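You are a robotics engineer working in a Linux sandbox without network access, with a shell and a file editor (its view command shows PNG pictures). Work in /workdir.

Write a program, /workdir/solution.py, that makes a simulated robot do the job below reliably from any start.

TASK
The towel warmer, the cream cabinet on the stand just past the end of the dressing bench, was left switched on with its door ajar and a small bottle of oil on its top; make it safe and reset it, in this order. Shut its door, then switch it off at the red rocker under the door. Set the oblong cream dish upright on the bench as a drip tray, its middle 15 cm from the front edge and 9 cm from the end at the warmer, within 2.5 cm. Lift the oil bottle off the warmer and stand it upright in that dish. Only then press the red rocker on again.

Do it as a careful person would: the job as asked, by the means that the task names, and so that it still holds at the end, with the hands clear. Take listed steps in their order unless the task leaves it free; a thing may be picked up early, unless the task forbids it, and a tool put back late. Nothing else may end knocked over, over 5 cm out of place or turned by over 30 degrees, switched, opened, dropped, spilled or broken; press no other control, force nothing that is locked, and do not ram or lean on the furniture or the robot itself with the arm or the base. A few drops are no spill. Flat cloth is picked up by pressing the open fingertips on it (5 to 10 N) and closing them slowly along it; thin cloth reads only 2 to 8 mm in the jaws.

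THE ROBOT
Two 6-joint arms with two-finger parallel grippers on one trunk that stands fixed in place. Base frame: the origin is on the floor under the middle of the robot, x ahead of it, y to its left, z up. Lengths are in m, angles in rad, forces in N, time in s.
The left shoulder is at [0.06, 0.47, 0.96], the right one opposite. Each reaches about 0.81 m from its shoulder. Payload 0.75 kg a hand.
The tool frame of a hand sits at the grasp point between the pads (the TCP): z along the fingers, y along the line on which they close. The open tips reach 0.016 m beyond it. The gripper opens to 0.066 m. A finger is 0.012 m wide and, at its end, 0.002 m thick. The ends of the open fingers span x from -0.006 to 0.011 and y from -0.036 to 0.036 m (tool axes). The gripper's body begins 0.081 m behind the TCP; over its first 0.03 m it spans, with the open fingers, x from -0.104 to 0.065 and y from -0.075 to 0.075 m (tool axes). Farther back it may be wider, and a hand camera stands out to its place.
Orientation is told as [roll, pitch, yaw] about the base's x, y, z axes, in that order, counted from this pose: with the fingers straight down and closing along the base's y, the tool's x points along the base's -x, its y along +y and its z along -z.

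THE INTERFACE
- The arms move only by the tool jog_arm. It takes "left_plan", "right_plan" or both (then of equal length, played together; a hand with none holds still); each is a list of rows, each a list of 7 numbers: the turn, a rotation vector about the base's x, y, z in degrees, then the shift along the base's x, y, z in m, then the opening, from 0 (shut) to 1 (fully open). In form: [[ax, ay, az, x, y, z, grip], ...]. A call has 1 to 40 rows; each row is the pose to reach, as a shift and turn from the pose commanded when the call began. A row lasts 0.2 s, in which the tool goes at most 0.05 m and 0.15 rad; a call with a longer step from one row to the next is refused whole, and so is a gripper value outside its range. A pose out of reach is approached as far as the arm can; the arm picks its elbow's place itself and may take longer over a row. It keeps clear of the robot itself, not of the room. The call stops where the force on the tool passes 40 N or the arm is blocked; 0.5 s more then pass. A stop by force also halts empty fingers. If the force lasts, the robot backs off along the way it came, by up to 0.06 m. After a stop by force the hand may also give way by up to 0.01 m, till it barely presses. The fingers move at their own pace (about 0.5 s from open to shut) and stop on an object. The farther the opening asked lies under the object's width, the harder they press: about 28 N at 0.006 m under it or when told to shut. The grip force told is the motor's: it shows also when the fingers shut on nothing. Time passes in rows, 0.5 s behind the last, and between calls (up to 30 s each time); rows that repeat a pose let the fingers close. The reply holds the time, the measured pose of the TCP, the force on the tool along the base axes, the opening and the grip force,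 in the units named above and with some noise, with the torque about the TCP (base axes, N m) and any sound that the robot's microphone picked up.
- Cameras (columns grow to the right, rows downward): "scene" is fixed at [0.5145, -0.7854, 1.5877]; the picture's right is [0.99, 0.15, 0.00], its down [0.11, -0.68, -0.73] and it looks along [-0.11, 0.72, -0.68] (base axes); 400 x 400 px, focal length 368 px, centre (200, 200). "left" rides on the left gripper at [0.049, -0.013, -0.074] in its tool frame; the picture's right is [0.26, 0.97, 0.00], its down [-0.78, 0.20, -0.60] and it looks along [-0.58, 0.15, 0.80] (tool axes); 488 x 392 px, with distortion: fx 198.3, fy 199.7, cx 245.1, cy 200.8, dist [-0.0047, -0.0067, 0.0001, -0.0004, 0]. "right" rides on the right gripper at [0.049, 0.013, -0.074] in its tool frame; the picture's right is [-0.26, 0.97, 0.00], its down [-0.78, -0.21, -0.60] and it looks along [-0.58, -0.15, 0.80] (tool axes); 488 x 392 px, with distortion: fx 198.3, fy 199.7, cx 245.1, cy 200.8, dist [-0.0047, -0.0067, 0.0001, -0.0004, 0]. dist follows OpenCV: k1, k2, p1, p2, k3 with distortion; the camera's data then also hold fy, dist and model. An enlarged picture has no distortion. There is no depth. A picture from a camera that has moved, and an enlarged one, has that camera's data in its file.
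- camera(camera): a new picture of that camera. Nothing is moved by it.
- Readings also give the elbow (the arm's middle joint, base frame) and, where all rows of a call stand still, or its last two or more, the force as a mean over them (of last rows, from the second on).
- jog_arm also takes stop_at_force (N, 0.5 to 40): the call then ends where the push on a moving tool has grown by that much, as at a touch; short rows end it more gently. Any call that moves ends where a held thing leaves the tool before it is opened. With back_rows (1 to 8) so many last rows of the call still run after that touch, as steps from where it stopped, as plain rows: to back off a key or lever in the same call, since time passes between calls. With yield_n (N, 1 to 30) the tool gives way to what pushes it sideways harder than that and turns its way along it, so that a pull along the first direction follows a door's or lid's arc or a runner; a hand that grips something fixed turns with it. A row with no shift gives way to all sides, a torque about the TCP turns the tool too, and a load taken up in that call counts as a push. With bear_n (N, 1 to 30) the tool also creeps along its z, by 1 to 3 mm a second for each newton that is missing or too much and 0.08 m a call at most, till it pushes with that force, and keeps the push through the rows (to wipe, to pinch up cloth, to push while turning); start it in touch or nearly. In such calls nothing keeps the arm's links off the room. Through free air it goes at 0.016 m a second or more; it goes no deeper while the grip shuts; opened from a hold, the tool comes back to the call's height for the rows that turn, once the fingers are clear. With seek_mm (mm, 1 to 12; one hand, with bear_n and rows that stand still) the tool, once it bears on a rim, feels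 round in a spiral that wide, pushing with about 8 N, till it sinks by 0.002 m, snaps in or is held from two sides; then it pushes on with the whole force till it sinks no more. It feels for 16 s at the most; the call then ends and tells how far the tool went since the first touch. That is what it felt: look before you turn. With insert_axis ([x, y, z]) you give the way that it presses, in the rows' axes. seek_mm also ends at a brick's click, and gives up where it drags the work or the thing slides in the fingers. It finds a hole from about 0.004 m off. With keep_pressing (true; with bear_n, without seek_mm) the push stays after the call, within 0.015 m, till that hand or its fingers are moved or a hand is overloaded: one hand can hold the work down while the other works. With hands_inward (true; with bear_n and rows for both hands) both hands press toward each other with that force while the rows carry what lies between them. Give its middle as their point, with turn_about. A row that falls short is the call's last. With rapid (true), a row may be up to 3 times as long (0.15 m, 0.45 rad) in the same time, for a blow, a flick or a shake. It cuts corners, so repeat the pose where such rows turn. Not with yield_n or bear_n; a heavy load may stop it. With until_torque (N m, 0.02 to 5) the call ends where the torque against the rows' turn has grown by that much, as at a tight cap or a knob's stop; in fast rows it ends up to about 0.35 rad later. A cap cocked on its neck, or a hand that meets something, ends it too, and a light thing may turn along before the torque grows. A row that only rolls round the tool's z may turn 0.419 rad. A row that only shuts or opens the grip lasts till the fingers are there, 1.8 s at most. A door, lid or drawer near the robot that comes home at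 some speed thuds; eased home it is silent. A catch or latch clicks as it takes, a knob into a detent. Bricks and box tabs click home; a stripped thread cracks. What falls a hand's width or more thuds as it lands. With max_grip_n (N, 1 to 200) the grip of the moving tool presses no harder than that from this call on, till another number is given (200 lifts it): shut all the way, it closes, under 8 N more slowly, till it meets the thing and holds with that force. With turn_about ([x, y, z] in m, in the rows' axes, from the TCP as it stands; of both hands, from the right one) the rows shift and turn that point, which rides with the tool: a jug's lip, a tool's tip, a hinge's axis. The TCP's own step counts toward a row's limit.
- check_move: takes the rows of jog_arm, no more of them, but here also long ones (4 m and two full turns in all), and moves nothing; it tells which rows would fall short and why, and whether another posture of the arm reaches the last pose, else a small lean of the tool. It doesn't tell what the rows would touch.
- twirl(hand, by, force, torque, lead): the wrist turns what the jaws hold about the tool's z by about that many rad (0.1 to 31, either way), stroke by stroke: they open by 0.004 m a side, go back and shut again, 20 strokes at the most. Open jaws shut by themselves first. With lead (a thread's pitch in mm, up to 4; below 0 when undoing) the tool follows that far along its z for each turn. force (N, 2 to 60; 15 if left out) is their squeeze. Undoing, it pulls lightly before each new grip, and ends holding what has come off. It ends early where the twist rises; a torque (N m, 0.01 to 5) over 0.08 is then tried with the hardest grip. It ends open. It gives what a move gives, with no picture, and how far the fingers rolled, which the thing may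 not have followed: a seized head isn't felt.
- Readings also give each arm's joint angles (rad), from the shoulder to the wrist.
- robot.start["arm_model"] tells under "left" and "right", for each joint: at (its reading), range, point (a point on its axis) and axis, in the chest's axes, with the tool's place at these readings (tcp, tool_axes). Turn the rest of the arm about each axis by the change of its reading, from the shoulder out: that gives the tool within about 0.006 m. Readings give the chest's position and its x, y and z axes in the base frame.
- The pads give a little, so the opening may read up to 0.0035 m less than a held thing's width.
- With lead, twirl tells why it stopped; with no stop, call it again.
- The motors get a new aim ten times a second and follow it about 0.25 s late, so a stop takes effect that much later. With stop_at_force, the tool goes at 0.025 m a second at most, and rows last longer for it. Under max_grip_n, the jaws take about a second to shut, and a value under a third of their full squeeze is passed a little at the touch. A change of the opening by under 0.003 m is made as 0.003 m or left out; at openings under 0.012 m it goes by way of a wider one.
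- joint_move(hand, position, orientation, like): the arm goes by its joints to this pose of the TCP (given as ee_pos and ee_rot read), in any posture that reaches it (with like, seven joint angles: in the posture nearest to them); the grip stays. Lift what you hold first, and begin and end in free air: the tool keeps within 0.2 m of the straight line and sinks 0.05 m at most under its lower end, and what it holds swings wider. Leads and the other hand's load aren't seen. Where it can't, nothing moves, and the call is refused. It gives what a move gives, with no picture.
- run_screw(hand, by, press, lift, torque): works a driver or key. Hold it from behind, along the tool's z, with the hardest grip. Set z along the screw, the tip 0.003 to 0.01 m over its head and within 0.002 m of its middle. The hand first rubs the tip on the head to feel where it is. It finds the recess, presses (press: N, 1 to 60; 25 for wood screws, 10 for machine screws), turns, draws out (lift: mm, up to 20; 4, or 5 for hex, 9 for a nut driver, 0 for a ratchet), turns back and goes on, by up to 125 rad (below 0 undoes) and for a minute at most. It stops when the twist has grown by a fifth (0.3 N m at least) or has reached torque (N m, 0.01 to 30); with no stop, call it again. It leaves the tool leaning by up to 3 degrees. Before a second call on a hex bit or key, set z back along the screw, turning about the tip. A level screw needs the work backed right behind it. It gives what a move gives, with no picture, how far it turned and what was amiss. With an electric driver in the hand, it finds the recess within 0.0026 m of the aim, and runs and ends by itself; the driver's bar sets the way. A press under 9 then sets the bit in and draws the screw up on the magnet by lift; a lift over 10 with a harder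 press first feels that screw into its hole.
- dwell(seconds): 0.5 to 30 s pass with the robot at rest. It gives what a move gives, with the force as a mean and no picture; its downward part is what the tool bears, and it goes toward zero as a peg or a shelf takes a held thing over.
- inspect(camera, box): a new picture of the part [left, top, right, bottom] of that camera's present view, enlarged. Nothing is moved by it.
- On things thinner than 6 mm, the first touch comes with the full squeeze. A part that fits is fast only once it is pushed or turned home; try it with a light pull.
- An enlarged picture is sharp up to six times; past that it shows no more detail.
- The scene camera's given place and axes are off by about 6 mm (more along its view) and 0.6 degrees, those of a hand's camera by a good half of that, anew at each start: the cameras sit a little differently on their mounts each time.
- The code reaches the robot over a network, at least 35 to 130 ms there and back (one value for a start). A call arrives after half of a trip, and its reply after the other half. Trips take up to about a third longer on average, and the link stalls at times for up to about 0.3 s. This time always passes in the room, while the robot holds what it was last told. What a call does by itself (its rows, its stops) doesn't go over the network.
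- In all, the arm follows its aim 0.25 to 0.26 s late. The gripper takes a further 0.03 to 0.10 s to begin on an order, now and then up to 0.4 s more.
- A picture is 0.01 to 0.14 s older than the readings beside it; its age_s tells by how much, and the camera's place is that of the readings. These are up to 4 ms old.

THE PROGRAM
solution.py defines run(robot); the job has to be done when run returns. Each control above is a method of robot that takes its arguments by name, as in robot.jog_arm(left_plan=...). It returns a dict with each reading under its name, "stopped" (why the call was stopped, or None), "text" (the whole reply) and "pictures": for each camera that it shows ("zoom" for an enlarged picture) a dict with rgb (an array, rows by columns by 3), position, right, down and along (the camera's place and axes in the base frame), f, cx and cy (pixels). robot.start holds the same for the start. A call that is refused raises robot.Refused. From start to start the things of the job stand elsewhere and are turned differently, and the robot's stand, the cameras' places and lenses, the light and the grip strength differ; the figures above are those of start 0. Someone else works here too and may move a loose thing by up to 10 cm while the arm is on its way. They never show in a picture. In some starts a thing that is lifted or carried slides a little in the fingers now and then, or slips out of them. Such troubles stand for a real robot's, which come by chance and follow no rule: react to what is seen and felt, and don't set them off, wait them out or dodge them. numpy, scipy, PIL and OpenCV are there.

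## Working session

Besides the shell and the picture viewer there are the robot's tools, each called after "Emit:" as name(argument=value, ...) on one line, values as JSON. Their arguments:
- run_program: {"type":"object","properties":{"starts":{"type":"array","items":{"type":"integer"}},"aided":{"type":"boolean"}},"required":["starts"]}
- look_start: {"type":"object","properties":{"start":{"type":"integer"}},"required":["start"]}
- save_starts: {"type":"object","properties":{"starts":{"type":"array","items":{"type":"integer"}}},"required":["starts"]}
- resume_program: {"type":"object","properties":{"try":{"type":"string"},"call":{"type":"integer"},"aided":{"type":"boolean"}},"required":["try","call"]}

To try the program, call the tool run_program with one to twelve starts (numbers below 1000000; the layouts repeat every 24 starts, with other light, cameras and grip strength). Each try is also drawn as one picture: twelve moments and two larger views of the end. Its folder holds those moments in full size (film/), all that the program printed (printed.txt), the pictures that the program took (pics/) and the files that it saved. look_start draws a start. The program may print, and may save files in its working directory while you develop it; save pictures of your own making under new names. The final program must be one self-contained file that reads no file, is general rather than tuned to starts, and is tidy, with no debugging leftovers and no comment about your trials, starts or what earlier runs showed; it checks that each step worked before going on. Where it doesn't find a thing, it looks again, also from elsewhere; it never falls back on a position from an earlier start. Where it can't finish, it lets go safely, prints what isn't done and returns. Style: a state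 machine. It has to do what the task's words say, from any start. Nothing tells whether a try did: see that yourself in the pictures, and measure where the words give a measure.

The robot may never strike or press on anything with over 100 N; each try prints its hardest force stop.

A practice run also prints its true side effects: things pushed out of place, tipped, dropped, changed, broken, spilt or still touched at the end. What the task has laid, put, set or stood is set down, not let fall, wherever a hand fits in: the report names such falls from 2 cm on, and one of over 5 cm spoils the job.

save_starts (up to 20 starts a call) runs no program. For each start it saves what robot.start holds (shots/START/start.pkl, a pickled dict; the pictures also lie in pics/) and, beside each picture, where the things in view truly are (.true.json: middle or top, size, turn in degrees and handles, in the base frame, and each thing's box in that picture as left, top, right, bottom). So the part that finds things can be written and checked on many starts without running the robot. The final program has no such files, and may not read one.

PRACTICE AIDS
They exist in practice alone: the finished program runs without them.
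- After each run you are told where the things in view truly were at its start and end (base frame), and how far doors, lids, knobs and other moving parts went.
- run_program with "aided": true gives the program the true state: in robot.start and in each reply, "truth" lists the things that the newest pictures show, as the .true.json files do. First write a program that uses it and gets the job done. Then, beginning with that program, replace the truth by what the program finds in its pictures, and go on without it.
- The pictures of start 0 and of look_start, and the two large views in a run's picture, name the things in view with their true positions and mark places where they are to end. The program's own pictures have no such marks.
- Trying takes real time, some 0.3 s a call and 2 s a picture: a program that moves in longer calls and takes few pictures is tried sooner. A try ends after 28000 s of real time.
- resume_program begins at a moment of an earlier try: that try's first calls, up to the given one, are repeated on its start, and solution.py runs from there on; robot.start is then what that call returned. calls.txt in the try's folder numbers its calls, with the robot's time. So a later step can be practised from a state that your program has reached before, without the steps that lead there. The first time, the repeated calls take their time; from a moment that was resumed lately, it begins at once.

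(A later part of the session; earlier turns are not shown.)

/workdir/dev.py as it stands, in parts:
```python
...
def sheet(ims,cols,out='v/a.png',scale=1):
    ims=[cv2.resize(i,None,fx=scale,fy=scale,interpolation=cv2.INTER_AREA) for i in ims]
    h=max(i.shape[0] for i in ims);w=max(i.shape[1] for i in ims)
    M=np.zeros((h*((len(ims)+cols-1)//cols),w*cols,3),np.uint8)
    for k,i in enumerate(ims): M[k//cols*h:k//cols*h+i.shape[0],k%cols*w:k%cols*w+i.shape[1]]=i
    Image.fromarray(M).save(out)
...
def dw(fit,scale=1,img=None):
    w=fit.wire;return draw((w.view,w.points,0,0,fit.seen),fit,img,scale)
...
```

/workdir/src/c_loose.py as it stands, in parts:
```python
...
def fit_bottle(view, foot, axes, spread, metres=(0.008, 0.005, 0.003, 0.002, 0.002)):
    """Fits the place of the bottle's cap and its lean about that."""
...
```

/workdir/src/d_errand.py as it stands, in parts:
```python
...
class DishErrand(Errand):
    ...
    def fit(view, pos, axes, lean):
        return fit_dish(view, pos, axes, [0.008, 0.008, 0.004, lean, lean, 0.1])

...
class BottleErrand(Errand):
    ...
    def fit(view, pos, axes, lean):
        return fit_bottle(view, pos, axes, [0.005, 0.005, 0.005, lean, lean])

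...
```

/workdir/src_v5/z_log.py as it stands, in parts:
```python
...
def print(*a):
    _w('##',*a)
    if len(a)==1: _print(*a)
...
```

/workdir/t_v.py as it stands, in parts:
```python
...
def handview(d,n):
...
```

```bash
cd /workdir; cat src/d_arm.py
```

```text
# ------------------------------------------------------------------ the arms

TOOL_DOWN = np.diag([-1.0, 1.0, -1.0])
TUCKED = np.array([0.24, 0.0, 0.2])
FIRM = 25.0  # newtons as read, of which about half is the joints' friction


def attitude(yaw, tilt, bank=0.0):
    """Tool axes with the fingers pointing along yaw and tilt below level, banked about that heading."""
    return spin(yaw) @ turn(bank * EX) @ turn((np.pi / 2 + tilt) * EY)


def in_sight(distance):
    """The point in tool axes that the hand camera sees best at this distance, clear of the fingers."""
    return np.array([0.049 - 0.17 * distance, 0.0, 0.985 * distance - 0.074])


def finger_wire(view):
    """The outline of the two open fingers, in tool axes."""
    wire = Wire(view)
    outer, near, far = np.array([[0.0078, 0.0359, 0.0158], [0.0078, 0.0329, 0.0158], [-0.0016, 0.0329, 0.0158]])
    edges = ((outer + [0.0048, 0.0087, -0.022], outer, EY, 12), (near, far, UP, 8),
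             (far, far + [-0.0105, 0.0028, -0.03], -EY, 12))
    for mirror, (begin, end, outward, count) in itertools.product(([1, -1, 1], [1, 1, 1]), edges):
        points = begin + np.linspace(1 / 7, 6 / 7, count)[:, None] * (end - begin)
        wire.add("finger", points * mirror, unit(end - begin) * mirror, outward * mirror, DARK)
    return wire


def hide_fingers(view, width):
    """Leaves the fingers, that far apart, out of a picture whose camera is given in tool axes."""
    sections = ((0.016, -0.002, 0.008, 0.003), (-0.025, -0.016, 0.017, 0.02), (-0.04, -0.021, 0.02, 0.04),
                (-0.065, -0.03, 0.02, 0.045))
    for side, pair in itertools.product((-1, 1), zip(sections, sections[1:])):
        view.hide([(x, side * (width / 2 + y), z) for z, *xs, thick in pair for x in xs for y in (0, thick)])
    return view


def straight_lines(view):
    """The rays to both ends of each long straight edge in a picture, and its weight."""
    grey = view.tones[..., 0]
    grey = np.clip(255 + 400 * (grey - np.percentile(grey, 98)), 0, 255).astype(np.uint8)
    found = cv2.createLineSegmentDetector().detect(grey)[0]
    ends = np.empty((0, 2, 2)) if found is None else found.reshape(-1, 2, 2)
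    length = np.linalg.norm(ends[:, 0] - ends[:, 1], axis=1)
    keep = length > 14
    if keep.any():
        keep &= view.shows(ends.mean(1))
    return view.rays(ends[keep]), np.minimum(length[keep], 80) / 40


class Arm:
    """One arm, moved by true poses of its tool.

    The joints' readings are off by fixed amounts, which are found from the room's level and
    upright edges in the hand camera. The commands lead the joints by their friction and sag.
    Joints are counted as waist, lean of the upper arm, bend of the elbow, roll, pitch, twist.
    """

    DOUBT = np.array([0.015, 0.008, 0.008, 0.045, 0.015, 0.04])
    SLACK = np.array([[0.003, 0.009, 0.005, 0.006, 0.001, 0.005], [-0.003, -0.011, -0.013, -0.006, -0.009, -0.005]])
    SAG = np.array([[0, -0.031, 0, 0, 0, 0], [0, -0.082, 0, 0, 0, 0]])

    def __init__(self, robot, side, rest):
        self.robot, self.side, self.rest = robot, side, rest
        model, chest = robot.start["arm_model"][side], np.array(robot.start["chest position"])
        chain = np.array([model["point"][k] for k in (1, 3, 5)] + [model["tcp"]]) + chest
        self.shoulder, self.links = chain[0], np.linalg.norm(np.diff(chain, axis=0), axis=1)
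        mirror = np.sign(model["axis"][0][2])
        crank = np.arctan2(*(chain[1] - chain[0])[[0, 2]]) - model["at"][1]
        self.signs, self.zero = np.array([mirror, 1, 1, mirror, 1, mirror]), np.array([0, crank, -crank, 0, 0, 0])
        self.offsets, self.slack, self.falling = np.zeros(6), self.SLACK.copy(), np.zeros(6, int)
        self.opening, self.aim, self.lines, self.room = 1.0, None, [], np.eye(3)
        self._note(robot.start)
        self.hand = spin(-self.bearing(self.pose[0])) @ self.pose[1]
        view = self._on_tool(robot.start["pictures"][side])
        fit = Fit(lambda change: finger_wire(view.nudged(change)), np.zeros(6), [0.004] * 2 + [0.006] * 4,
                  (30, 20, 12, 8, 4, 3), 0.04)
        self.nudge = fit.values * (fit.support() > 0.6)
        self.mount = hide_fingers(view.nudged(self.nudge), self.width)
        self.lines.append((self.joints, *straight_lines(self.mount)))

    # ---- kinematics

    def forward(self, joints):
        """TCP and tool axes at these joints; several sets of joints may be stacked."""
        joints = np.asarray(joints, float)[..., None]
        upper = turn(joints[..., 0, :] * UP) @ turn(joints[..., 1, :] * EY)
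        fore = upper @ turn(joints[..., 2, :] * EY)
        tool = fore @ turn(joints[..., 3, :] * UP) @ turn(joints[..., 4, :] * EY) @ turn(joints[..., 5, :] * UP)
        return self.shoulder + sum(size * axes[..., 2] for size, axes in zip(self.links, (upper, fore, tool))), tool

    def inverse(self, pos, axes):
        wrist = pos - self.links[2] * axes[:, 2] - self.shoulder
        upper, fore, far = self.links[0], self.links[1], np.linalg.norm(wrist)
        out = np.hypot(*wrist[:2])
        waist = np.arctan2(wrist[1], wrist[0])
        lean = np.arctan2(out, wrist[2]) - np.arccos(min((far ** 2 + upper ** 2 - fore ** 2) / (2 * far * upper), 1.0))
        slope = np.arctan2(out - upper * np.sin(lean), wrist[2] - upper * np.cos(lean))
        hand = (spin(waist) @ turn(slope * EY)).T @ axes
        roll = np.arctan(hand[1, 2] / hand[0, 2]) if np.hypot(hand[0, 2], hand[1, 2]) > 1e-6 else 0.0
        hand = spin(-roll) @ hand
        return np.array([waist, lean, slope - lean, roll, np.arctan2(hand[0, 2], hand[2, 2]),
                         np.arctan2(hand[1, 0], hand[1, 1])])

    def stretch(self, pos, axes):
        """The share of its length that the arm needs for a pose."""
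        return np.linalg.norm(pos - self.links[2] * axes[:, 2] - self.shoulder) / self.links[:2].sum()

    def steepest(self, poses, most, least):
        """The steepest tilt between these degrees that keeps the elbow well bent in all of poses(tilt).

        In a nearly straight arm the joints' friction reads as a force large enough to stop it.
        Gives None where even the flattest tilt is out of reach.
        """
        for tilt in np.radians(np.arange(most, least - 1, -1)):
            stretch = max(self.stretch(*pose) for pose in poses(tilt))
            if stretch < 0.91:
                break
        return tilt if stretch < 0.98 else None

    def bearing(self, pos):
        return np.arctan2(pos[1] - self.shoulder[1], pos[0] - self.shoulder[0])

    def facing(self, pos, tilt, twist=0.0):
        """Tool axes that point straight out from the shoulder at pos, tilt below level."""
        return attitude(self.bearing(pos), tilt) @ spin(twist)

    def bringing(self, point, target, tilt, twist=0.0):
        """The pose facing out that brings a point in tool axes to target."""
        pos = target
        for _ in range(6):
            pos = target - self.facing(pos, tilt, twist) @ point
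        return pos, self.facing(pos, tilt, twist)

    @property
    def pose(self):
        return self.forward(self.joints + self.offsets)

    # ---- seeing

    def _on_tool(self, picture):
        view = View(picture)
        pos, axes = self.forward(self.joints)
        return view.posed((view.pos - pos) @ axes, axes.T @ view.axes)

    def _in_room(self, view):
        pos, axes = self.pose
        return view.posed(pos + axes @ view.pos, axes @ view.axes)

    def look(self, learn=False):
        """A picture from the hand camera at its true pose; with learn, it also refines the joints' offsets."""
        picture = self.robot.camera(camera=self.side)["pictures"][self.side]
        view = hide_fingers(self._on_tool(picture).nudged(self.nudge), self.width)
        if learn:
            self.lines.append((self.joints, *straight_lines(view)))
            self.calibrate()
        return self._in_room(view)

    def zoom(self, point, radius):
        """An enlarged picture of what lies within radius of a point."""
        view = self._in_room(self.mount)
        middle, half = view.project(point), radius * view.scale(point)
        box = np.clip([middle - half, middle + half], 0, view.rgb.shape[1::-1]).astype(int)
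        picture = self.robot.inspect(camera=self.side, box=box.ravel().tolist())["pictures"]["zoom"]
        return self._in_room(hide_fingers(self._on_tool(picture).nudged(self.nudge), self.width))

    def _slants(self, offsets):
        """By what angle each line seen so far misses each of the room's three directions."""
        slants = []
        for joints, rays, _ in self.lines:
            axes = self.room.T @ self.forward(joints + offsets)[1]
            normal, middle = (unit(v) @ np.swapaxes(axes, -1, -2) for v in (cross(rays[:, 0], rays[:, 1]), rays.sum(1)))
            slants.append(normal / np.sqrt(1.02 - middle ** 2))
        return np.concatenate(slants, -2)

    def calibrate(self):
        weights = np.concatenate([weight for _, _, weight in self.lines])
        trials = np.vstack([self.offsets, np.random.default_rng(0).normal(size=(1500, 6)) * 1.3 * self.DOUBT])
        agreement = np.exp(-0.5 * (np.abs(self._slants(trials)).min(-1) / 0.02) ** 2) @ weights
        offsets = trials[(agreement - 0.2 * ((trials / self.DOUBT) ** 2).sum(1)).argmax()]
        for width in (0.03, 0.02, 0.015, 0.01, 0.01):
            slants = self._slants(offsets + np.vstack([np.zeros(6), 1e-3 * np.diag(self.DOUBT)]))
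            slants = slants[:, np.arange(len(weights)), np.abs(slants[0]).argmin(1)]
            slopes = 1e3 * (slants[1:] - slants[0])
            weighted = slopes * weights / (1 + (slants[0] / width) ** 2) ** 2 / 0.02 ** 2
            step = np.linalg.solve(weighted @ slopes.T + np.eye(6), weighted @ slants[0] + offsets / self.DOUBT)
            offsets = offsets - step * self.DOUBT
        self.offsets = offsets

    # ---- moving

    def _note(self, reply):
        self.joints = np.delete(reply[self.side + "_joint angles"], 2) * self.signs + self.zero
        self.width, self.force = reply[self.side + "_width"], np.array(reply[self.side + "_wrist_force"])
        self.stopped, self.clicked = reply["stopped"], "click" in reply["text"]
        self.meant = self.joints.copy()
        if self.stopped:
            self.aim = None

    def _lead(self, joints):
        """The command that brings the joints' readings from where they were last meant to these."""
        moves = np.abs(joints - self.meant) > 0.0008
        self.falling = np.where(moves, joints < self.meant, self.falling)
        self.meant = np.where(moves, joints, self.meant)
        out = self.links[0] * np.sin(joints[1]) + self.links[1] * np.sin(joints[1] + joints[2])
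        return self.meant + (self.slack + out * self.SAG)[self.falling, np.arange(6)]

    def _finish(self, reply, learn):
        meant = self.meant
        self._note(reply)
        if learn and not self.stopped:
            self.slack[self.falling, np.arange(6)] += np.clip(meant - self.joints, -0.015, 0.015)
            self.slack = np.clip(self.slack, self.SLACK - 0.025, self.SLACK + 0.025)

    def _swing(self, joints):
        self.aim = self._lead(joints)
        pos, axes = self.forward(self.aim)
        like = np.insert((self.aim - self.zero) * self.signs, 2, 0.0)
        angles = Rotation.from_matrix(axes @ TOOL_DOWN).as_euler("xyz")
        return self.robot.joint_move(hand=self.side, position=pos.tolist(), orientation=angles.tolist(),
                                     like=like.tolist())

    def _check(self):
        if self.stopped:
            raise Trouble(f"the {self.side} arm was {self.stopped}")

    def _rejoin(self):
        """After a stop the commanded pose is unknown; this sets it to where the arm stands."""
        if self.aim is None:
            self._finish(self._swing(self.joints), False)
            self._check()

    def _line(self, pos, axes, pace):
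        """Joint commands along a straight line; the hand's attitude changes evenly as seen from the waist."""
        self._rejoin()
        start, first = self.pose[0], self.hand
        self.hand = spin(-self.bearing(pos)) @ axes
        swing = rotvec(self.hand @ first.T)
        count = 1 + int(max(np.linalg.norm(pos - start) / pace, np.linalg.norm(swing) / 0.08))
        for share in np.arange(1, count + 1) / count:
            point = start + share * (pos - start)
            yield point, self.inverse(point, spin(self.bearing(point)) @ turn(share * swing) @ first) - self.offsets

    def _play(self, aims, learn):
        """Plays joint commands as rows of jog_arm, split where a step would be too long."""
        pos, axes = self.forward(self.aim)
        rows = []
        for aim in aims:
            (here, there), (was, will) = self.forward([self.aim, aim])
            count = 1 + int(max(np.linalg.norm(there - here) / 0.04, np.linalg.norm(rotvec(will @ was.T)) / 0.12))
            for point, frame in zip(*self.forward(np.linspace(self.aim, aim, count + 1)[1:])):
                rows.append([*np.degrees(rotvec(frame @ axes.T)).tolist(), *(point - pos).tolist(), self.opening])
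            self.aim = aim
        self._finish(self.robot.jog_arm(**{self.side + "_plan": rows}), learn)

    def glide(self, pos, axes, pace=0.015, learn=True):
        """Goes in a straight line by pace metres a row."""
        path = [joints for _, joints in self._line(pos, axes, pace)]
        for first in range(0, len(path), 30):
            self._play([self._lead(joints) for joints in path[first:first + 30]], learn)
            self._check()

    def settle(self, pos, axes, pace=0.015, within=0.003):
        """Glides to a pose and makes up for what is left."""
        self.glide(pos, axes, pace)
        if np.linalg.norm(self.pose[0] - pos) > within:
            self.glide(pos, axes, pace)

    def feel(self, pos, axes, pace, give, within=np.inf):
        """Creeps toward a pose till a click, a firm push or till it hangs back by give; tells whether one came.

        Sticking joints hang back too, so it takes more while the pose is farther off than within.
        """
        way = unit(pos - self.pose[0])
        for point, aim in [(point, self._lead(joints)) for point, joints in self._line(pos, axes, pace)]:
            self._play([aim], False)
            behind, left = (point - self.pose[0]) @ way, (pos - self.pose[0]) @ way
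            if self.clicked or self.stopped or behind > give + max(left - within, 0.0) or -self.force @ way > FIRM:
                return True
        return False

    def back_off(self, distance):
        """Draws the hand back along its fingers."""
        pos, axes = self.pose
        self.glide(pos - distance * axes[:, 2], spin(self.bearing(pos)) @ self.hand, 0.01, learn=False)

    def tuck(self, bearing):
        """Draws the hand in and up without turning the waist, then turns to a bearing."""
        def tucked(angle):
            return self.shoulder + spin(angle) @ TUCKED, attitude(angle, np.pi / 2)

        if self.joints[4] < 0 and abs(self.joints[3]) > 0.2:
            # A wrist that is bent upward can pass through straight only with the hand in the arm's plane.
            pos, axes = self.pose
            pos = pos - 0.05 * axes[:, 2]
            self.glide(pos, self.facing(pos, np.arcsin(-axes[2, 2])))
        pos, axes = tucked(self.bearing(self.pose[0]))
        if np.linalg.norm(self.pose[0] - pos) > 0.02:
            self.glide(pos, axes, 0.03)
        if abs(self.bearing(pos) - bearing) > 0.03:
            self.hand = attitude(0.0, np.pi / 2)
            self._finish(self._swing(self.inverse(*tucked(bearing)) - self.offsets), True)
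            self._check()

    def park(self):
        self.tuck(self.rest)

    def reach_out(self, pos, axes):
        """Goes to a pose from anywhere, by way of the tucked posture."""
        self.tuck(self.bearing(pos))
        self.glide(pos, axes, 0.025)

    def grip(self, opening, rows=1):
        """Opens or shuts the fingers evenly over some rows, with the tool at rest."""
        self._rejoin()
        plan = [[0.0] * 6 + [float(share)] for share in np.linspace(self.opening, opening, rows + 1)[1:]]
        self.opening = opening
        self._note(self.robot.jog_arm(**{self.side + "_plan": plan + plan[-1:] * 2}))
```

```bash
cd /workdir; cat src/b_vision.py src/c_things.py; cat src/z_log.py
```

```text
# ------------------------------------------------------------------ pictures and edge fitting

# How a picture's tones (brightness, greenness, yellowness) change from inside an outline to outside.
ANY, DARK, AMBER = np.array([[0.0, 0.0, 0.0], [1.0, 0.0, 0.0], [0.0, 1.0, 0.0]])
CREAM, RED, GLASS = np.array([[0.0, -0.6, -0.8], [0.45, 0.89, 0.0], [0.15, 1.0, 0.0]])


class View:
    """A picture with its camera's geometry."""

    def __init__(self, picture):
        self.rgb = np.asarray(picture["rgb"])
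        self.pos = np.array(picture["position"], float)
        u, _, vt = np.linalg.svd(np.array([picture[k] for k in ("right", "down", "along")], float).T)
        self.axes = u @ vt
        self.focal = np.array([picture["f"], picture.get("fy", picture["f"])], float)
        self.centre = np.array([picture["cx"], picture["cy"]], float) - 0.5
        self.radial = np.array(picture.get("dist", (0.0, 0.0)), float)[:2]
        r, g, b = cv2.split(cv2.GaussianBlur(np.log(self.rgb.astype(np.float32) + 25.0), (0, 0), 0.8))
        tints = cv2.GaussianBlur(cv2.merge([g - r, (r + g) / 2 - b]), (0, 0), 1.0)
        self.tones = np.dstack([(r + 2 * g + b) / 4, 1.5 * tints])
        self.masked = np.zeros(self.rgb.shape[:2], np.uint8)

    def posed(self, pos, axes):
        other = copy.copy(self)
        other.pos, other.axes = np.asarray(pos, float), axes
        return other

    def nudged(self, change):
        """The view with its camera shifted by change[:3] and turned by change[3:], in its own axes."""
        return self.posed(self.pos + self.axes @ change[:3], self.axes @ turn(change[3:]))

    def _bend(self, xy):
        r2 = np.minimum((xy ** 2).sum(-1, keepdims=True), 4.0)
        return 1 + r2 * (self.radial[0] + r2 * self.radial[1])

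    def project(self, points):
        local = (np.asarray(points, float) - self.pos) @ self.axes
        xy = local[..., :2] / np.maximum(local[..., 2:], 1e-3)
        return xy * self._bend(xy) * self.focal + self.centre

    def rays(self, pixels):
        bent = (np.asarray(pixels, float) - self.centre) / self.focal
        xy = bent / self._bend(bent / self._bend(bent))
        return unit(np.concatenate([xy, np.ones_like(xy[..., :1])], -1) @ self.axes.T)

    def on_plane(self, pixels, point, normal):
        rays = self.rays(pixels)
        return self.pos + rays * (np.dot(point - self.pos, normal) / (rays @ normal))[..., None]

    def scale(self, point):
        """Pixels per metre at a point."""
        return self.focal[0] / max(np.dot(point - self.pos, self.axes[:, 2]), 0.02)

    def sample(self, pixels, image):
        flat = np.ascontiguousarray(pixels.reshape(len(pixels), -1, 2), np.float32)
        out = cv2.remap(image, flat, None, cv2.INTER_LINEAR, borderMode=cv2.BORDER_REPLICATE)
        return out.reshape(pixels.shape[:-1] + image.shape[2:])

    def shows(self, pixels):
        height, width = self.rgb.shape[:2]
        inside = ((pixels >= 3) & (pixels <= [width - 4, height - 4])).all(-1)
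        return inside & (self.sample(pixels, self.masked) == 0)

    def hide(self, points):
        """Leaves out what lies behind the hull of these points."""
        hull = cv2.convexHull(np.rint(np.clip(self.project(points), -1e4, 1e4)).astype(np.int32))
        patch = cv2.fillConvexPoly(np.zeros_like(self.masked), hull, 1)
        self.masked = self.masked | cv2.dilate(patch, np.ones((7, 7), np.uint8))

    def normals(self, points, tangents):
        """Pixels of edge points, and the picture's unit normals to the right of their tangents."""
        pixels = self.project(points)
        along = self.project(points + 1e-3 * tangents) - pixels + 1e-9
        return pixels, unit(np.stack([-along[..., 1], along[..., 0]], -1))


class Wire:
    """Points on a thing's edges as one view sees them, in named parts."""

    def __init__(self, view):
        self.view = view
        self.points, self.tangents, self.tones = np.empty((3, 0, 3))
        self.usable, self.parts = np.empty(0, bool), np.empty(0, str)

    def add(self, part, points, tangents, outward, tone=ANY, usable=True):
        """Adds points, their tangents turned so that in the picture the outside lies to their right."""
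        count = len(points)
        tangents = tangents * np.sign((cross(points - self.view.pos, tangents) * outward).sum(1, keepdims=True))
        self.points = np.concatenate([self.points, points])
        self.tangents = np.concatenate([self.tangents, tangents])
        self.tones = np.concatenate([self.tones, np.broadcast_to(tone, (count, 3))])
        self.usable = np.concatenate([self.usable, np.broadcast_to(usable, count)])
        self.parts = np.concatenate([self.parts, np.full(count, part)])
        return self


def contrast(change, tones):
    """How strongly changes of tone agree with the expected ones."""
    return np.where(tones.any(-1), np.maximum((change * tones).sum(-1), 0.0), np.linalg.norm(change, axis=-1))


def find_edges(view, pixels, normals, tones, reach):
    """Offset along each normal to the best edge within reach, and that edge's contrast."""
    steps = np.arange(-np.ceil(reach) - 1, np.ceil(reach) + 1.1, 0.5)
    sides = np.stack([normals[:, 1], -normals[:, 0]], -1)
    grid = (pixels[:, None, None] + steps[None, :, None, None] * normals[:, None, None]
            + np.array([-2.0, 0.0, 2.0])[None, None, :, None] * sides[:, None, None])
    profile = view.sample(grid, view.tones).mean(2)
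    strength, steps = contrast(profile[:, 2:] - profile[:, :-2], tones[:, None]), steps[1:-1]
    inner = strength[:, 1:-1]
    peak = (inner >= strength[:, :-2]) & (inner > strength[:, 2:])
    merit = peak * np.sqrt(inner) * np.exp(-0.5 * (steps[1:-1] / reach) ** 2)
    best, rows = merit.argmax(1) + 1, np.arange(len(pixels))
    before, top, after = (strength[rows, best + k] for k in (-1, 0, 1))
    offset = steps[best] + 0.25 * np.clip((before - after) / (before - 2 * top + after - 1e-9), -1, 1)
    return offset, top * (merit.max(1) > 0)


class Fit:
    """Moves a wire model onto a picture's edges.

    model(values) gives a Wire; spread is how far the values may lie from prior, reaches are the
    shrinking search distances in pixels, and faint is the least contrast that counts as an edge.
    Places burnt out by glare count as out of view.
    """

    def __init__(self, model, start, spread, reaches, faint, prior=None):
        values, spread = np.array(start, float), np.array(spread, float)
        prior = values.copy() if prior is None else np.array(prior, float)
        for reach in reaches:
            wire = model(values)
            pixels, normals = wire.view.normals(wire.points, wire.tangents)
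            offset, strength = find_edges(wire.view, pixels, normals, wire.tones, reach)
            burnt = (strength < faint) & (wire.view.sample(pixels, wire.view.rgb).min(-1) > 245)
            self.seen = wire.usable & wire.view.shows(pixels) & ~burnt
            trust = self.seen * np.clip(strength / faint - 0.5, 0.0, 1.0)
            moved = [model(values + nudge) for nudge in np.diag(spread * 1e-3)]
            slopes = 1e3 * np.array([((w.view.project(w.points) - pixels) * normals).sum(1) for w in moved]).T
            step, miss = np.zeros(len(values)), offset
            for width in np.maximum(np.array([1.0, 0.5, 0.3, 0.2, 0.2]) * reach, 0.6):
                weighted = slopes.T * (0.25 * trust / (1 + (miss / width) ** 2) ** 2)
                step = np.linalg.solve(weighted @ slopes + np.eye(len(values)),
                                       weighted @ offset + (prior - values) / spread)
                miss = offset - slopes @ step
            values = values + step * spread
        self.values, self.wire = values, wire
        self.hits = (trust > 0.5) & (np.abs(miss) < 1.5)

    def support(self, *parts):
        """The share of the parts' points in view that found an edge; little in view counts against it."""
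        chosen = np.isin(self.wire.parts, parts) if parts else np.ones(len(self.hits), bool)
        return self.hits[chosen].sum() / max(self.seen[chosen].sum(), 0.5 * self.wire.usable[chosen].sum(), 1)


def search(model, middle, span, step, angles, full, keep=4):
    """The poses (x, y, angle) on a grid at which model(pose) lies best on edges, none close to another.

    An edge counts fully from the contrast full on.
    """
    wire = model((*middle, angles[0]))
    view = wire.view
    gap = np.clip(0.7 * step * view.scale(wire.points.mean(0)), 1.5, 8.0)
    tones = cv2.GaussianBlur(view.tones, (0, 0), 0.5 * gap)
    block = step * (np.mgrid[:8, :8].reshape(2, -1).T - 3.5)
    shifts = np.pad(block, ((0, 0), (0, 1)))[:, None]
    counts = 1 + (2 * np.broadcast_to(span, 2) / (8 * step)).astype(int)
    poses, scores = [], []
    for cell, angle in itertools.product(np.ndindex(*counts), angles):
        centre = middle + 8 * step * (cell - (counts - 1) / 2)
        wire = model((*centre, angle))
        if not wire.usable.any():
            continue
        pixels, normals = view.normals(wire.points[wire.usable] + shifts, wire.tangents[wire.usable])
        across, along = (view.sample(pixels + gap * way, tones) - view.sample(pixels - gap * way, tones)
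                         for way in (normals, normals[..., ::-1] * [1, -1]))
        expected = wire.tones[wire.usable]
        edge = contrast(across, expected) - contrast(along, expected) - contrast(-along, expected) * expected.any(-1)
        shown = view.shows(pixels)
        scores.append((np.clip(edge / full, -0.5, 1.0) * shown).sum(1) / (shown.sum(1) + 0.3 * shown.shape[1]))
        poses.append(np.pad(centre + block, ((0, 0), (0, 1)), constant_values=angle))
    poses, scores, best = np.concatenate(poses), np.concatenate(scores), []
    for _ in range(keep):
        best.append(poses[scores.argmax()])
        scores[np.linalg.norm(poses[:, :2] - best[-1][:2], axis=1) < 2.5 * step] = -np.inf
    return best


class Box:
    """A box with rounded edges between two corners, in the level frame pose."""

    def __init__(self, low, high, radius, pose=(0.0, 0.0, 0.0)):
        self.low, self.high, self.radius, self.pose = np.array(low), np.array(high), radius, pose

    def hides(self, eye, points):
        eye = unplace(self.pose, eye)
        way = unplace(self.pose, points) - eye + 1e-12
        ends = np.array([(self.low - eye) / way, (self.high - eye) / way])
        enter, leave = ends.min(0).max(1), ends.max(0).min(1)
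        return (enter < leave) & (enter < 1) & (leave > 0)

    def draw(self, wire, part, edges, count, blockers=(), tone=ANY):
        """Adds edges, each named by its two faces as in '-x+z'; with a tone only outlines are usable."""
        eye = unplace(self.pose, wire.view.pos)
        for faces in edges.split():
            first, second = ((1 if faces[k] == "+" else -1) * np.eye(3)["xyz".index(faces[k + 1])] for k in (0, 2))
            outward, tangent = first + second, cross(first, second)
            share = (outward + 1) / 2 + np.outer(np.linspace(-0.45, 0.45, count), np.abs(tangent))
            corner = self.low + share * (self.high - self.low)
            facing = [np.dot(eye - corner[0], normal) > 0 for normal in (first, second)]
            grazing = unit(cross(tangent, eye - corner[0]))
            bulge = unit(outward) if all(facing) else grazing * np.sign(grazing @ outward)
            points = place(self.pose, corner + self.radius * (bulge - outward))
            usable = np.full(count, any(facing) and not (all(facing) and tone.any()))
            for other in blockers:
                usable &= ~other.hides(wire.view.pos, points)
            wire.add(part, points, spin(self.pose[2]) @ tangent, spin(self.pose[2]) @ outward, tone, usable)
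        return wire


# ------------------------------------------------------------------ the furniture

WARMER_TOP, BENCH_TOP, STAND_TOP = 1.14, 0.85, 0.8
TRUNK = Box((-0.2373, -0.5985, 0.7762), (0.1783, 0.5985, 0.8384), 0.0)
CAMERA_DOUBT = [0.005, 0.005, 0.008, 0.0105, 0.0105, 0.0105]
FAINT = 0.012


def cabinet(warmer):
    """The warmer's frame has its origin under the door's hinge and its x into the cabinet."""
    return Box((0.03, -0.4094, 0.858), (0.307, 0.0, WARMER_TOP), 0.004, warmer)


def door_leaf(pose):
    return Box((0.002, -0.4146, 0.868), (0.031, 0.003, 1.138), 0.003, pose)


def draw_trunk(wire):
    return TRUNK.draw(wire, "trunk", "+x+z +x-z -x+z +y+z", 45, tone=DARK)


def draw_cabinet(wire, warmer, blockers=()):
    plinth = Box((0.021, -0.416, 0.817), (0.3, 0.0, 0.856), 0.003, warmer)
    cabinet(warmer).draw(wire, "cabinet", "-x+z +x+z +y+z -y+z -x-y +x-y", 20, blockers)
    return plinth.draw(wire, "cabinet", "-y-z", 15, blockers)


def draw_door(wire, pose, warmer):
    return door_leaf(pose).draw(wire, "door", "-x+z +x+z -x-y +x-y +x-z -x-z", 20, [cabinet(warmer)])


def draw_bench(wire, corner):
    """The bench's frame has its origin under the corner of its front edge and its end at the warmer."""
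    top = Box((0.0, -0.4, BENCH_TOP - 0.04), (0.3, 0.0, BENCH_TOP), 0.002, corner)
    return top.draw(top.draw(wire, "front", "-x+z", 30), "end", "+y+z", 30)


def door_angle(view, warmer):
    """How far the door stands open, to a degree."""
    yaws = warmer[2] - np.radians(np.arange(0, 110, 1.0))
    pose, = search(lambda pose: draw_door(Wire(view), pose, warmer), warmer[:2], 0, 0.004, yaws, 0.04, 1)
    return warmer[2] - pose[2]


class Room:
    """The warmer, its door and the bench as the fixed camera shows them, and that camera's error."""

    def __init__(self, view):
        self.nudge = Fit(lambda nudge: draw_trunk(Wire(view.nudged(nudge))), np.zeros(6), CAMERA_DOUBT,
                         (24, 16, 10, 6, 4, 3), FAINT).values
        level = view.nudged(self.nudge)
        warmer = self._warmer_guess(level)
        corner = self._corner_guess(level, warmer)
        door = door_angle(level, warmer)

        def model(values):
            nudge, warmer, door, corner = self._split(values)
            leaf = warmer - [0, 0, door]
            wire = draw_cabinet(draw_trunk(Wire(view.nudged(nudge))), warmer, [door_leaf(leaf)])
            return draw_bench(draw_door(wire, leaf, warmer), corner)

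        start = np.array([*self.nudge, *warmer, door, *corner, 0.0])
        self.fit = Fit(model, start, CAMERA_DOUBT + [0.05] * 6 + [0.002], (10, 7, 5, 4, 3, 3), FAINT,
                       start * ([0] * 6 + [1] * 6 + [0]))
        self.nudge, self.warmer, self.door, self.corner = self._split(self.fit.values)
        self.found = min(self.fit.support(part) for part in ("cabinet", "door", "front", "end")) > 0.45

    @staticmethod
    def _split(values):
        return values[:6], values[6:9], values[9], values[10:] + [0, 0, values[8]]

    @staticmethod
    def _warmer_guess(view):
        def model(pose):
            return draw_cabinet(Wire(view), pose)

        poses = search(model, np.array([0.55, 0.5]), (0.25, 0.3), 0.012, np.radians(np.arange(-24, 25, 6)), 0.04)
        return max((Fit(model, pose, [0.02, 0.02, 0.05], (10, 6, 4), FAINT) for pose in poses), key=Fit.support).values

    @staticmethod
    def _corner_guess(view, warmer):
        """Going outward, the bench ends where its plain top first turns darker; stronger edges may lie beyond."""
        corner, steps = np.array([-0.11, -0.58, BENCH_TOP]), np.arange(-0.045, 0.045, 0.001)
        for outward, along in ((-EX, -0.3 * EY), (EY, 0.2 * EX)):
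            grid = corner + np.linspace(0.15, 1, 40)[:, None, None] * along + steps[:, None] * outward
            level = view.sample(view.project(place(warmer, grid)), view.tones)[..., 0]
            drop = np.median(level[:, :-6] - level[:, 6:], 0)
            corner = corner + steps[3 + np.argmax(drop >= min(drop.max(), 0.12))] * outward
        return place(warmer, corner)[:2]




import pickle, sys, traceback
LOG=[];ZLOG=[];_out=open('log.txt','w')
def _w(*a): _print(*a,file=_out,flush=True)
_print=print
def print(*a):
    _w('##',*a)
    if len(a)==1: _print(*a)
def _wrap(name):
    f=getattr(Arm,name)
    def g(self,*a,**k):
        try: return f(self,*a,**k)
        finally:
            p,R=self.pose
            extra=''
            if name in('glide','feel'): extra=f'err={np.round((p-a[0])*1e3,1)} rot={np.degrees(np.linalg.norm(rotvec(R@a[1].T))):.1f}'
            if name=='_play' and sys._getframe(1).f_code.co_name=='feel': extra=f"lag={np.round((p-sys._getframe(1).f_locals['point'])*1e3,1)}"
            if name!='_play' or extra:
                r=self.last
                _w(f"[{N[0]}] t={r['time_s']} {self.side[0]} {name} p={np.round(p,4)} {extra} w={self.width} F={r[self.side+'_wrist_force']}",self.stopped or '',*[l for l in r['text'].split('\n') if 'heard' in l])
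    setattr(Arm,name,g)
_note=Arm._note
def _n(self,r): self.last=r;_note(self,r)
Arm._note=_n
for _k in('glide','feel','grip','_play'): _wrap(_k)
def _wl(name):
    f=getattr(Arm,name)
    def g(self,*a,**k):
        v=f(self,*a,**k)
        (LOG if name=='look' else ZLOG).append((N[0],self.side,v.pos,v.axes,self.width,self.pose,self.offsets))
        if k.get('learn'): _w(f'[{N[0]}] {name} {self.side} off={np.degrees(self.offsets).round(1)}')
        return v
    setattr(Arm,name,g)
_wl('look');_wl('zoom')
def _we(name):
    f=getattr(Errand,name)
    def g(self,*a,**k):
        h=self.hold;r=f(self,*a,**k)
        if name=='measure_hold':
            _w(f'[{N[0]}] hold {self.name} d={np.round((self.hold[0]-h[0])*1e3,1)} turn={np.degrees(rotvec(self.hold[1]@h[1].T)).round(1)} up={self.held()[1][:,2].round(3)} foot={self.held()[0].round(4)}','KEPT' if self.hold is h else '', max(SUP[-21:]))
        else: _w(f'[{N[0]}] {name} {self.name}',r and (r.pos.round(4),round(float(r.yaw),3),round(float(r.support),2),round(float(np.degrees(r.tilt)),1)))
        return r
    setattr(Errand,name,g)
for _k in('sight','follow','measure_hold'): _we(_k)
SUP=[];_si=Seen.__init__
def _s(self,*a): _si(self,*a);SUP.append(round(float(self.support),2))
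Seen.__init__=_s
def _wj(name):
    f=getattr(Job,name)
    def g(self): _w('=====',name);return f(self)
    setattr(Job,name,g)
for _k in('survey','shut_door','switch_off','switch_on','take_stock','set_dish','fetch_bottle','stand_bottle','empty_dish','look_over','withdraw'): _wj(_k)
N=[0];T={}
class _R:
    def __init__(s,r): s._r=r;s.start=r.start;s.Refused=r.Refused
    def __getattr__(s,k):
        f=getattr(s._r,k)
        def g(**kw):
            N[0]+=1;r=f(**kw)
            for t in r.get('truth',[]):
                if t['name'] in('soap dish','oil dropper bottle','lid','towel warmer switch'):
                    v=(t.get('centre'),t.get('tilt',t.get('now')))
                    if T.get(t['name'])!=v: T[t['name']]=v;_w('      truth',t['name'][-6:],*v)
            return r
        return g
_run=run
def run(robot):
    np.set_printoptions(suppress=True,linewidth=200,precision=4)
    try: _run(_R(robot))
    except Exception: _print('EXC',traceback.format_exc().strip().split('\n')[-1][:200]);_w(traceback.format_exc())
    pickle.dump(LOG,open('log.pkl','wb'));pickle.dump(ZLOG,open('zlog.pkl','wb'))
```

```bash
cd /workdir; grep -n -A60 "===== stand_bottle" runs/029_start75/log.txt | cut -c1-190 | head -90
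cat > t_75.py <<'E'
from t_v import *
ims=[]
for n in (262,264,266,277):
    try:
        v,pose=handview('runs/029_start75',n)
    except Exception as e:
        print(n,'none');continue
    s=fit_bottle(v,np.array([0.416,-0.033,0.801]),np.eye(3),[0.005,0.005,0.005,0.01,0.01])
    print(n,s.pos,s.support,s.fit.hits.sum(),s.fit.seen.sum())
    ims.append(dw(s.fit))
sheet(ims,2,scale=1.5)
E
python t_75.py
```

```text
282:===== stand_bottle
283-[255] t=327.0 r grip p=[ 0.168  -0.6826  1.1609]  w=0.0658 F=[1.9, -2.1, -3.5] 
284-[257] t=333.3 r glide p=[ 0.384  -0.0767  0.9462] err=[-3.   0.7  1.3] rot=0.2 w=0.0658 F=[-9.1, -10.3, -0.3] 
285-[258] t=334.1 r glide p=[ 0.3887 -0.0759  0.9456] err=[1.7 1.4 0.6] rot=0.4 w=0.0658 F=[-10.6, -11.2, -2.5] 
286-[259] look right off=[-0.4 -0.1 -0.1  0.6 -0.5 -2.6]
287-[259] sight bottle (array([ 0.4172, -0.0319,  0.7987]), -0.0, 0.9, 1.1)
288-[260] t=336.3 r grip p=[ 0.3891 -0.0757  0.9462]  w=0.0658 F=[-7.8, -8.5, -0.8] 
289-[261] t=337.4 r glide p=[ 0.401  -0.0573  0.9051] err=[ 1.1 -3.8 -1.9] rot=0.5 w=0.0658 F=[-6.9, -11.2, 2.1] 
290-[262] follow bottle (array([ 0.4165, -0.0321,  0.8002]), -0.0, 0.94, 1.2)
291-[263] t=338.7 r glide p=[ 0.4086 -0.0419  0.8884] err=[-0.3  0.1  1. ] rot=0.5 w=0.0658 F=[-7.5, -12.3, 3.2] 
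292-[264] follow bottle (array([ 0.4159, -0.0325,  0.8008]), -0.0, 0.88, 1.2)
293-[265] t=340.3 r glide p=[ 0.4176 -0.0304  0.8681] err=[ 0.3  1.  -0.5] rot=0.3 w=0.0658 F=[-8.3, -12.3, 3.8] 
294-[266] follow bottle None
295-[267] t=342.6 r glide p=[ 0.4021 -0.0476  0.896 ] err=[-0.7  1.  -4.5] rot=0.7 w=0.0658 F=[9.9, 13.0, -5.6] 
296-[268] t=343.8 r grip p=[ 0.4016 -0.0482  0.8962]  w=0.0658 F=[8.8, 12.1, -4.9] 
297-[269] t=344.9 r glide p=[ 0.3833 -0.0723  0.9416] err=[-0.4  0.7 -3.5] rot=0.4 w=0.0658 F=[9.1, 11.1, -2.0] 
298-[270] look right off=[-0.4 -0.1 -0.1  0.7 -0.5 -2.6]
299-[270] sight bottle (array([ 0.4173, -0.0325,  0.7989]), -0.0, 0.96, 1.1)
300-[271] t=347.3 r grip p=[ 0.383  -0.0731  0.9411]  w=0.0658 F=[8.2, 11.7, -4.6] 
301-[272] t=348.5 r glide p=[ 0.3993 -0.0549  0.9086] err=[-0.6 -0.8  1.5] rot=0.3 w=0.0658 F=[-8.1, -9.7, 2.2] 
302-[273] follow bottle (array([ 0.4168, -0.0325,  0.8001]), -0.0, 0.94, 1.1)
303-[274] t=349.7 r glide p=[ 0.4101 -0.0424  0.8871] err=[ 1.  -0.1 -0.3] rot=0.4 w=0.0658 F=[-8.4, -11.2, 1.9] 
304-[275] follow bottle (array([ 0.4161, -0.0329,  0.8013]), -0.0, 0.88, 1.1)
305-[276] t=351.2 r glide p=[ 0.4178 -0.0308  0.869 ] err=[ 0.3  0.9 -0.1] rot=0.8 w=0.0658 F=[-8.2, -11.2, 3.1] 
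306-[277] follow bottle None
307-[278] t=353.7 r glide p=[ 0.4031 -0.0491  0.9013] err=[ 0.2 -0.1 -0.1] rot=0.1 w=0.0658 F=[10.7, 11.4, -4.7] 
308-[279] t=354.8 r grip p=[ 0.4023 -0.0493  0.9006]  w=0.0658 F=[10.1, 10.9, -5.5] 
309-[280] t=356.0 r glide p=[ 0.3844 -0.0738  0.9434] err=[ 0.6 -0.3 -1.8] rot=0.3 w=0.0658 F=[9.5, 12.1, -3.3] 
310-[281] look right off=[-0.4 -0.1 -0.1  0.7 -0.5 -2.6]
311-[281] sight bottle (array([ 0.4176, -0.0324,  0.7988]), -0.0, 0.9, 1.0)
312-[282] t=358.4 r grip p=[ 0.3838 -0.0749  0.9435]  w=0.0658 F=[7.9, 10.6, -3.2] 
313-[283] t=359.6 r glide p=[ 0.3986 -0.0563  0.9055] err=[-1.5 -2.2 -1.6] rot=0.1 w=0.0658 F=[-8.4, -9.8, 2.7] 
314-[284] follow bottle (array([ 0.4168, -0.0328,  0.8005]), -0.0, 0.92, 1.0)
315-[285] t=360.9 r glide p=[ 0.4092 -0.042   0.8877] err=[ 0.2  0.7 -0.1] rot=0.3 w=0.0658 F=[-7.7, -10.2, 2.8] 
316-[286] follow bottle (array([ 0.4165, -0.033 ,  0.8011]), -0.0, 0.88, 1.0)
317-[287] t=362.3 r glide p=[ 0.4179 -0.0309  0.8704] err=[0.2 1.  1.5] rot=0.3 w=0.0658 F=[-7.7, -10.6, 2.2] 
318-[288] follow bottle None
319-[289] t=364.6 r glide p=[ 0.4032 -0.0492  0.9044] err=[ 0.1 -0.1  1.5] rot=0.7 w=0.0658 F=[10.9, 11.3, -4.0] 
320-[290] t=365.8 r grip p=[ 0.4026 -0.0498  0.9045]  w=0.0658 F=[10.4, 10.5, -4.7] 
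321-[291] t=367.0 r glide p=[ 0.3848 -0.0733  0.9464] err=[0.7 0.2 1.2] rot=0.3 w=0.0658 F=[8.3, 11.3, -3.1] 
322-[292] look right off=[-0.4 -0.1 -0.1  0.7 -0.5 -2.6]
323-[292] sight bottle (array([ 0.4176, -0.0323,  0.7984]), -0.0, 0.94, 1.0)
324-[293] t=369.5 r grip p=[ 0.3843 -0.074   0.9464]  w=0.0658 F=[7.1, 9.8, -4.4] 
325-[294] t=370.8 r glide p=[ 0.4002 -0.0535  0.9053] err=[ 0.   0.5 -1.3] rot=0.4 w=0.0658 F=[-7.8, -9.6, 1.5] 
326-[295] follow bottle (array([ 0.4169, -0.0325,  0.8004]), -0.0, 0.92, 1.0)
327-[296] t=372.1 r glide p=[ 0.4087 -0.042   0.8884] err=[-0.5  0.4  0.8] rot=0.2 w=0.0658 F=[-9.2, -10.4, 2.8] 
328-[297] follow bottle (array([ 0.4162, -0.0331,  0.801 ]), -0.0, 0.9, 1.0)
329-[298] t=373.5 r glide p=[ 0.4168 -0.0319  0.8688] err=[-0.6  0.2 -0. ] rot=0.2 w=0.0658 F=[-8.7, -10.9, 2.8] 
330-[299] follow bottle None
331-[300] t=375.6 r glide p=[ 0.4018 -0.0513  0.9012] err=[-0.2 -1.1  0.1] rot=0.1 w=0.0658 F=[8.4, 11.3, -5.2] 
332-[301] t=376.7 r grip p=[ 0.4014 -0.0517  0.901 ]  w=0.0658 F=[9.1, 11.1, -6.0] 
333-[302] t=377.9 r glide p=[ 0.3841 -0.0746  0.9448] err=[ 0.  -1.2  0.1] rot=0.1 w=0.0658 F=[8.8, 11.8, -3.5] 
334-[303] look right off=[-0.5 -0.1 -0.1  0.7 -0.5 -2.7]
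335-[303] sight bottle (array([ 0.4177, -0.0325,  0.7988]), -0.0, 0.92, 1.0)
336-## stand the bottle: the hand did not get round the bottle
337-===== take_stock
338-[304] t=382.2 r glide p=[ 0.2133 -0.286   1.1599] err=[ 1.  -1.5 -0.1] rot=0.8 w=0.0658 F=[1.4, 2.2, -7.2] 
339-[311] t=386.7 r grip p=[ 0.1682 -0.6837  1.1617]  w=0.0658 F=[-2.1, 6.1, -7.6] 
340-[313] t=392.3 r glide p=[ 0.4432 -0.2166  0.9756] err=[-2.4  1.6 -1.6] rot=0.3 w=0.0658 F=[0.7, 0.3, 5.9] 
341-[314] t=393.1 r glide p=[ 0.4466 -0.2191  0.9755] err=[ 1.  -0.9 -1.6] rot=0.3 w=0.0658 F=[-9.7, -5.3, -1.3] 
342-[315] look right off=[-0.5 -0.1 -0.1  0.7 -0.5 -2.7]
--
364:===== stand_bottle
365-[336] t=430.5 r grip p=[ 0.169  -0.6806  1.1637]  w=0.0658 F=[0.4, 1.1, -6.1] 
366-[338] t=436.9 r glide p=[ 0.3865 -0.0783  0.9462] err=[-1.3 -0.1  1. ] rot=0.6 w=0.0658 F=[-8.5, -8.6, 0.2] 
367-[339] t=437.6 r glide p=[ 0.3882 -0.0765  0.9456] err=[0.3 1.7 0.4] rot=0.4 w=0.0658 F=[-1.3, 0.6, 3.8] 
368-[340] look right off=[-0.5 -0.1 -0.1  0.7 -0.5 -2.7]
369-[340] sight bottle (array([ 0.4172, -0.0319,  0.7978]), 0.001, 0.92, 2.8)
370-[341] t=440.3 r grip p=[ 0.3889 -0.0772  0.9446]  w=0.0658 F=[-2.6, -1.0, 3.3] 
371-[342] t=441.5 r glide p=[ 0.4    -0.0539  0.9063] err=[-1.6 -1.   0.4] rot=0.4 w=0.0658 F=[-7.4, -10.7, 2.0] 
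372-[343] follow bottle (array([ 0.417 , -0.0325,  0.7997]), 0.001, 0.88, 2.7)
373-[344] t=442.8 r glide p=[ 0.4121 -0.0423  0.8866] err=[ 1.  -0.7 -0.2] rot=0.3 w=0.0658 F=[-9.2, -9.2, 3.2] 
374-[345] follow bottle (array([ 0.4165, -0.0331,  0.8005]), 0.001, 0.88, 2.7)
375-[346] t=444.2 r glide p=[ 0.4211 -0.0317  0.8683] err=[ 1.7 -0.3  0. ] rot=0.2 w=0.0658 F=[-8.2, -11.0, 3.0] 
376-[347] follow bottle None
377-[348] t=446.6 r glide p=[ 0.4059 -0.0501  0.8946] err=[-0.3 -0.3 -6. ] rot=0.6 w=0.0658 F=[10.1, 11.4, -5.1] 
378-[349] t=447.7 r grip p=[ 0.4054 -0.0508  0.8947]  w=0.0658 F=[9.2, 8.7, -5.9] 
379-[350] t=448.9 r glide p=[ 0.3852 -0.0726  0.9391] err=[ 1.5  0.4 -5. ] rot=0.4 w=0.0658 F=[10.3, 10.4, -3.4] 
380-[351] look right off=[-0.5 -0.1 -0.1  0.7 -0.5 -2.7]
381-[351] sight bottle (array([ 0.4174, -0.032 ,  0.7976]), 0.001, 0.94, 3.5)
382-[352] t=451.4 r grip p=[ 0.3836 -0.0738  0.9375]  w=0.0658 F=[7.1, 5.5, -5.7] 
383-[353] t=452.6 r glide p=[ 0.401  -0.0527  0.9058] err=[-1.6 -0.2  0. ] rot=0.4 w=0.0658 F=[-9.2, -9.3, 2.6] 
384-[354] follow bottle (array([ 0.4168, -0.0325,  0.7994]), 0.001, 0.9, 3.5)
385-[355] t=453.9 r glide p=[ 0.4134 -0.0414  0.8869] err=[ 1.8 -0.3  0.4] rot=0.5 w=0.0658 F=[-8.6, -9.7, 2.0] 
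386-[356] follow bottle (array([ 0.4164, -0.0332,  0.8004]), 0.001, 0.9, 3.5)
387-[357] t=455.3 r glide p=[ 0.4199 -0.0313  0.8674] err=[-0.2 -0.4 -0.7] rot=0.3 w=0.0658 F=[-7.5, -11.6, 2.9] 
388-[358] follow bottle None
389-[359] t=457.6 r glide p=[ 0.4039 -0.0495  0.8983] err=[-0.9 -0.1 -1.4] rot=0.3 w=0.0658 F=[8.6, 13.8, -5.4] 
390-[360] t=458.8 r grip p=[ 0.4035 -0.05    0.8985]  w=0.0658 F=[8.9, 12.4, -6.1] 
391-[361] t=460.0 r glide p=[ 0.3834 -0.0746  0.9428] err=[-0.5 -1.5 -1.2] rot=0.4 w=0.0658 F=[10.4, 10.8, -3.3] 
262 [ 0.4167 -0.0322  0.8007] 0.9183673469387755 54 85
264 [ 0.4161 -0.0324  0.801 ] 0.8979591836734694 54 85
266 [ 0.4175 -0.0315  0.7988] 0.6938775510204082 42 85
277 [ 0.4176 -0.0315  0.7987] 0.6938775510204082 42 85
```

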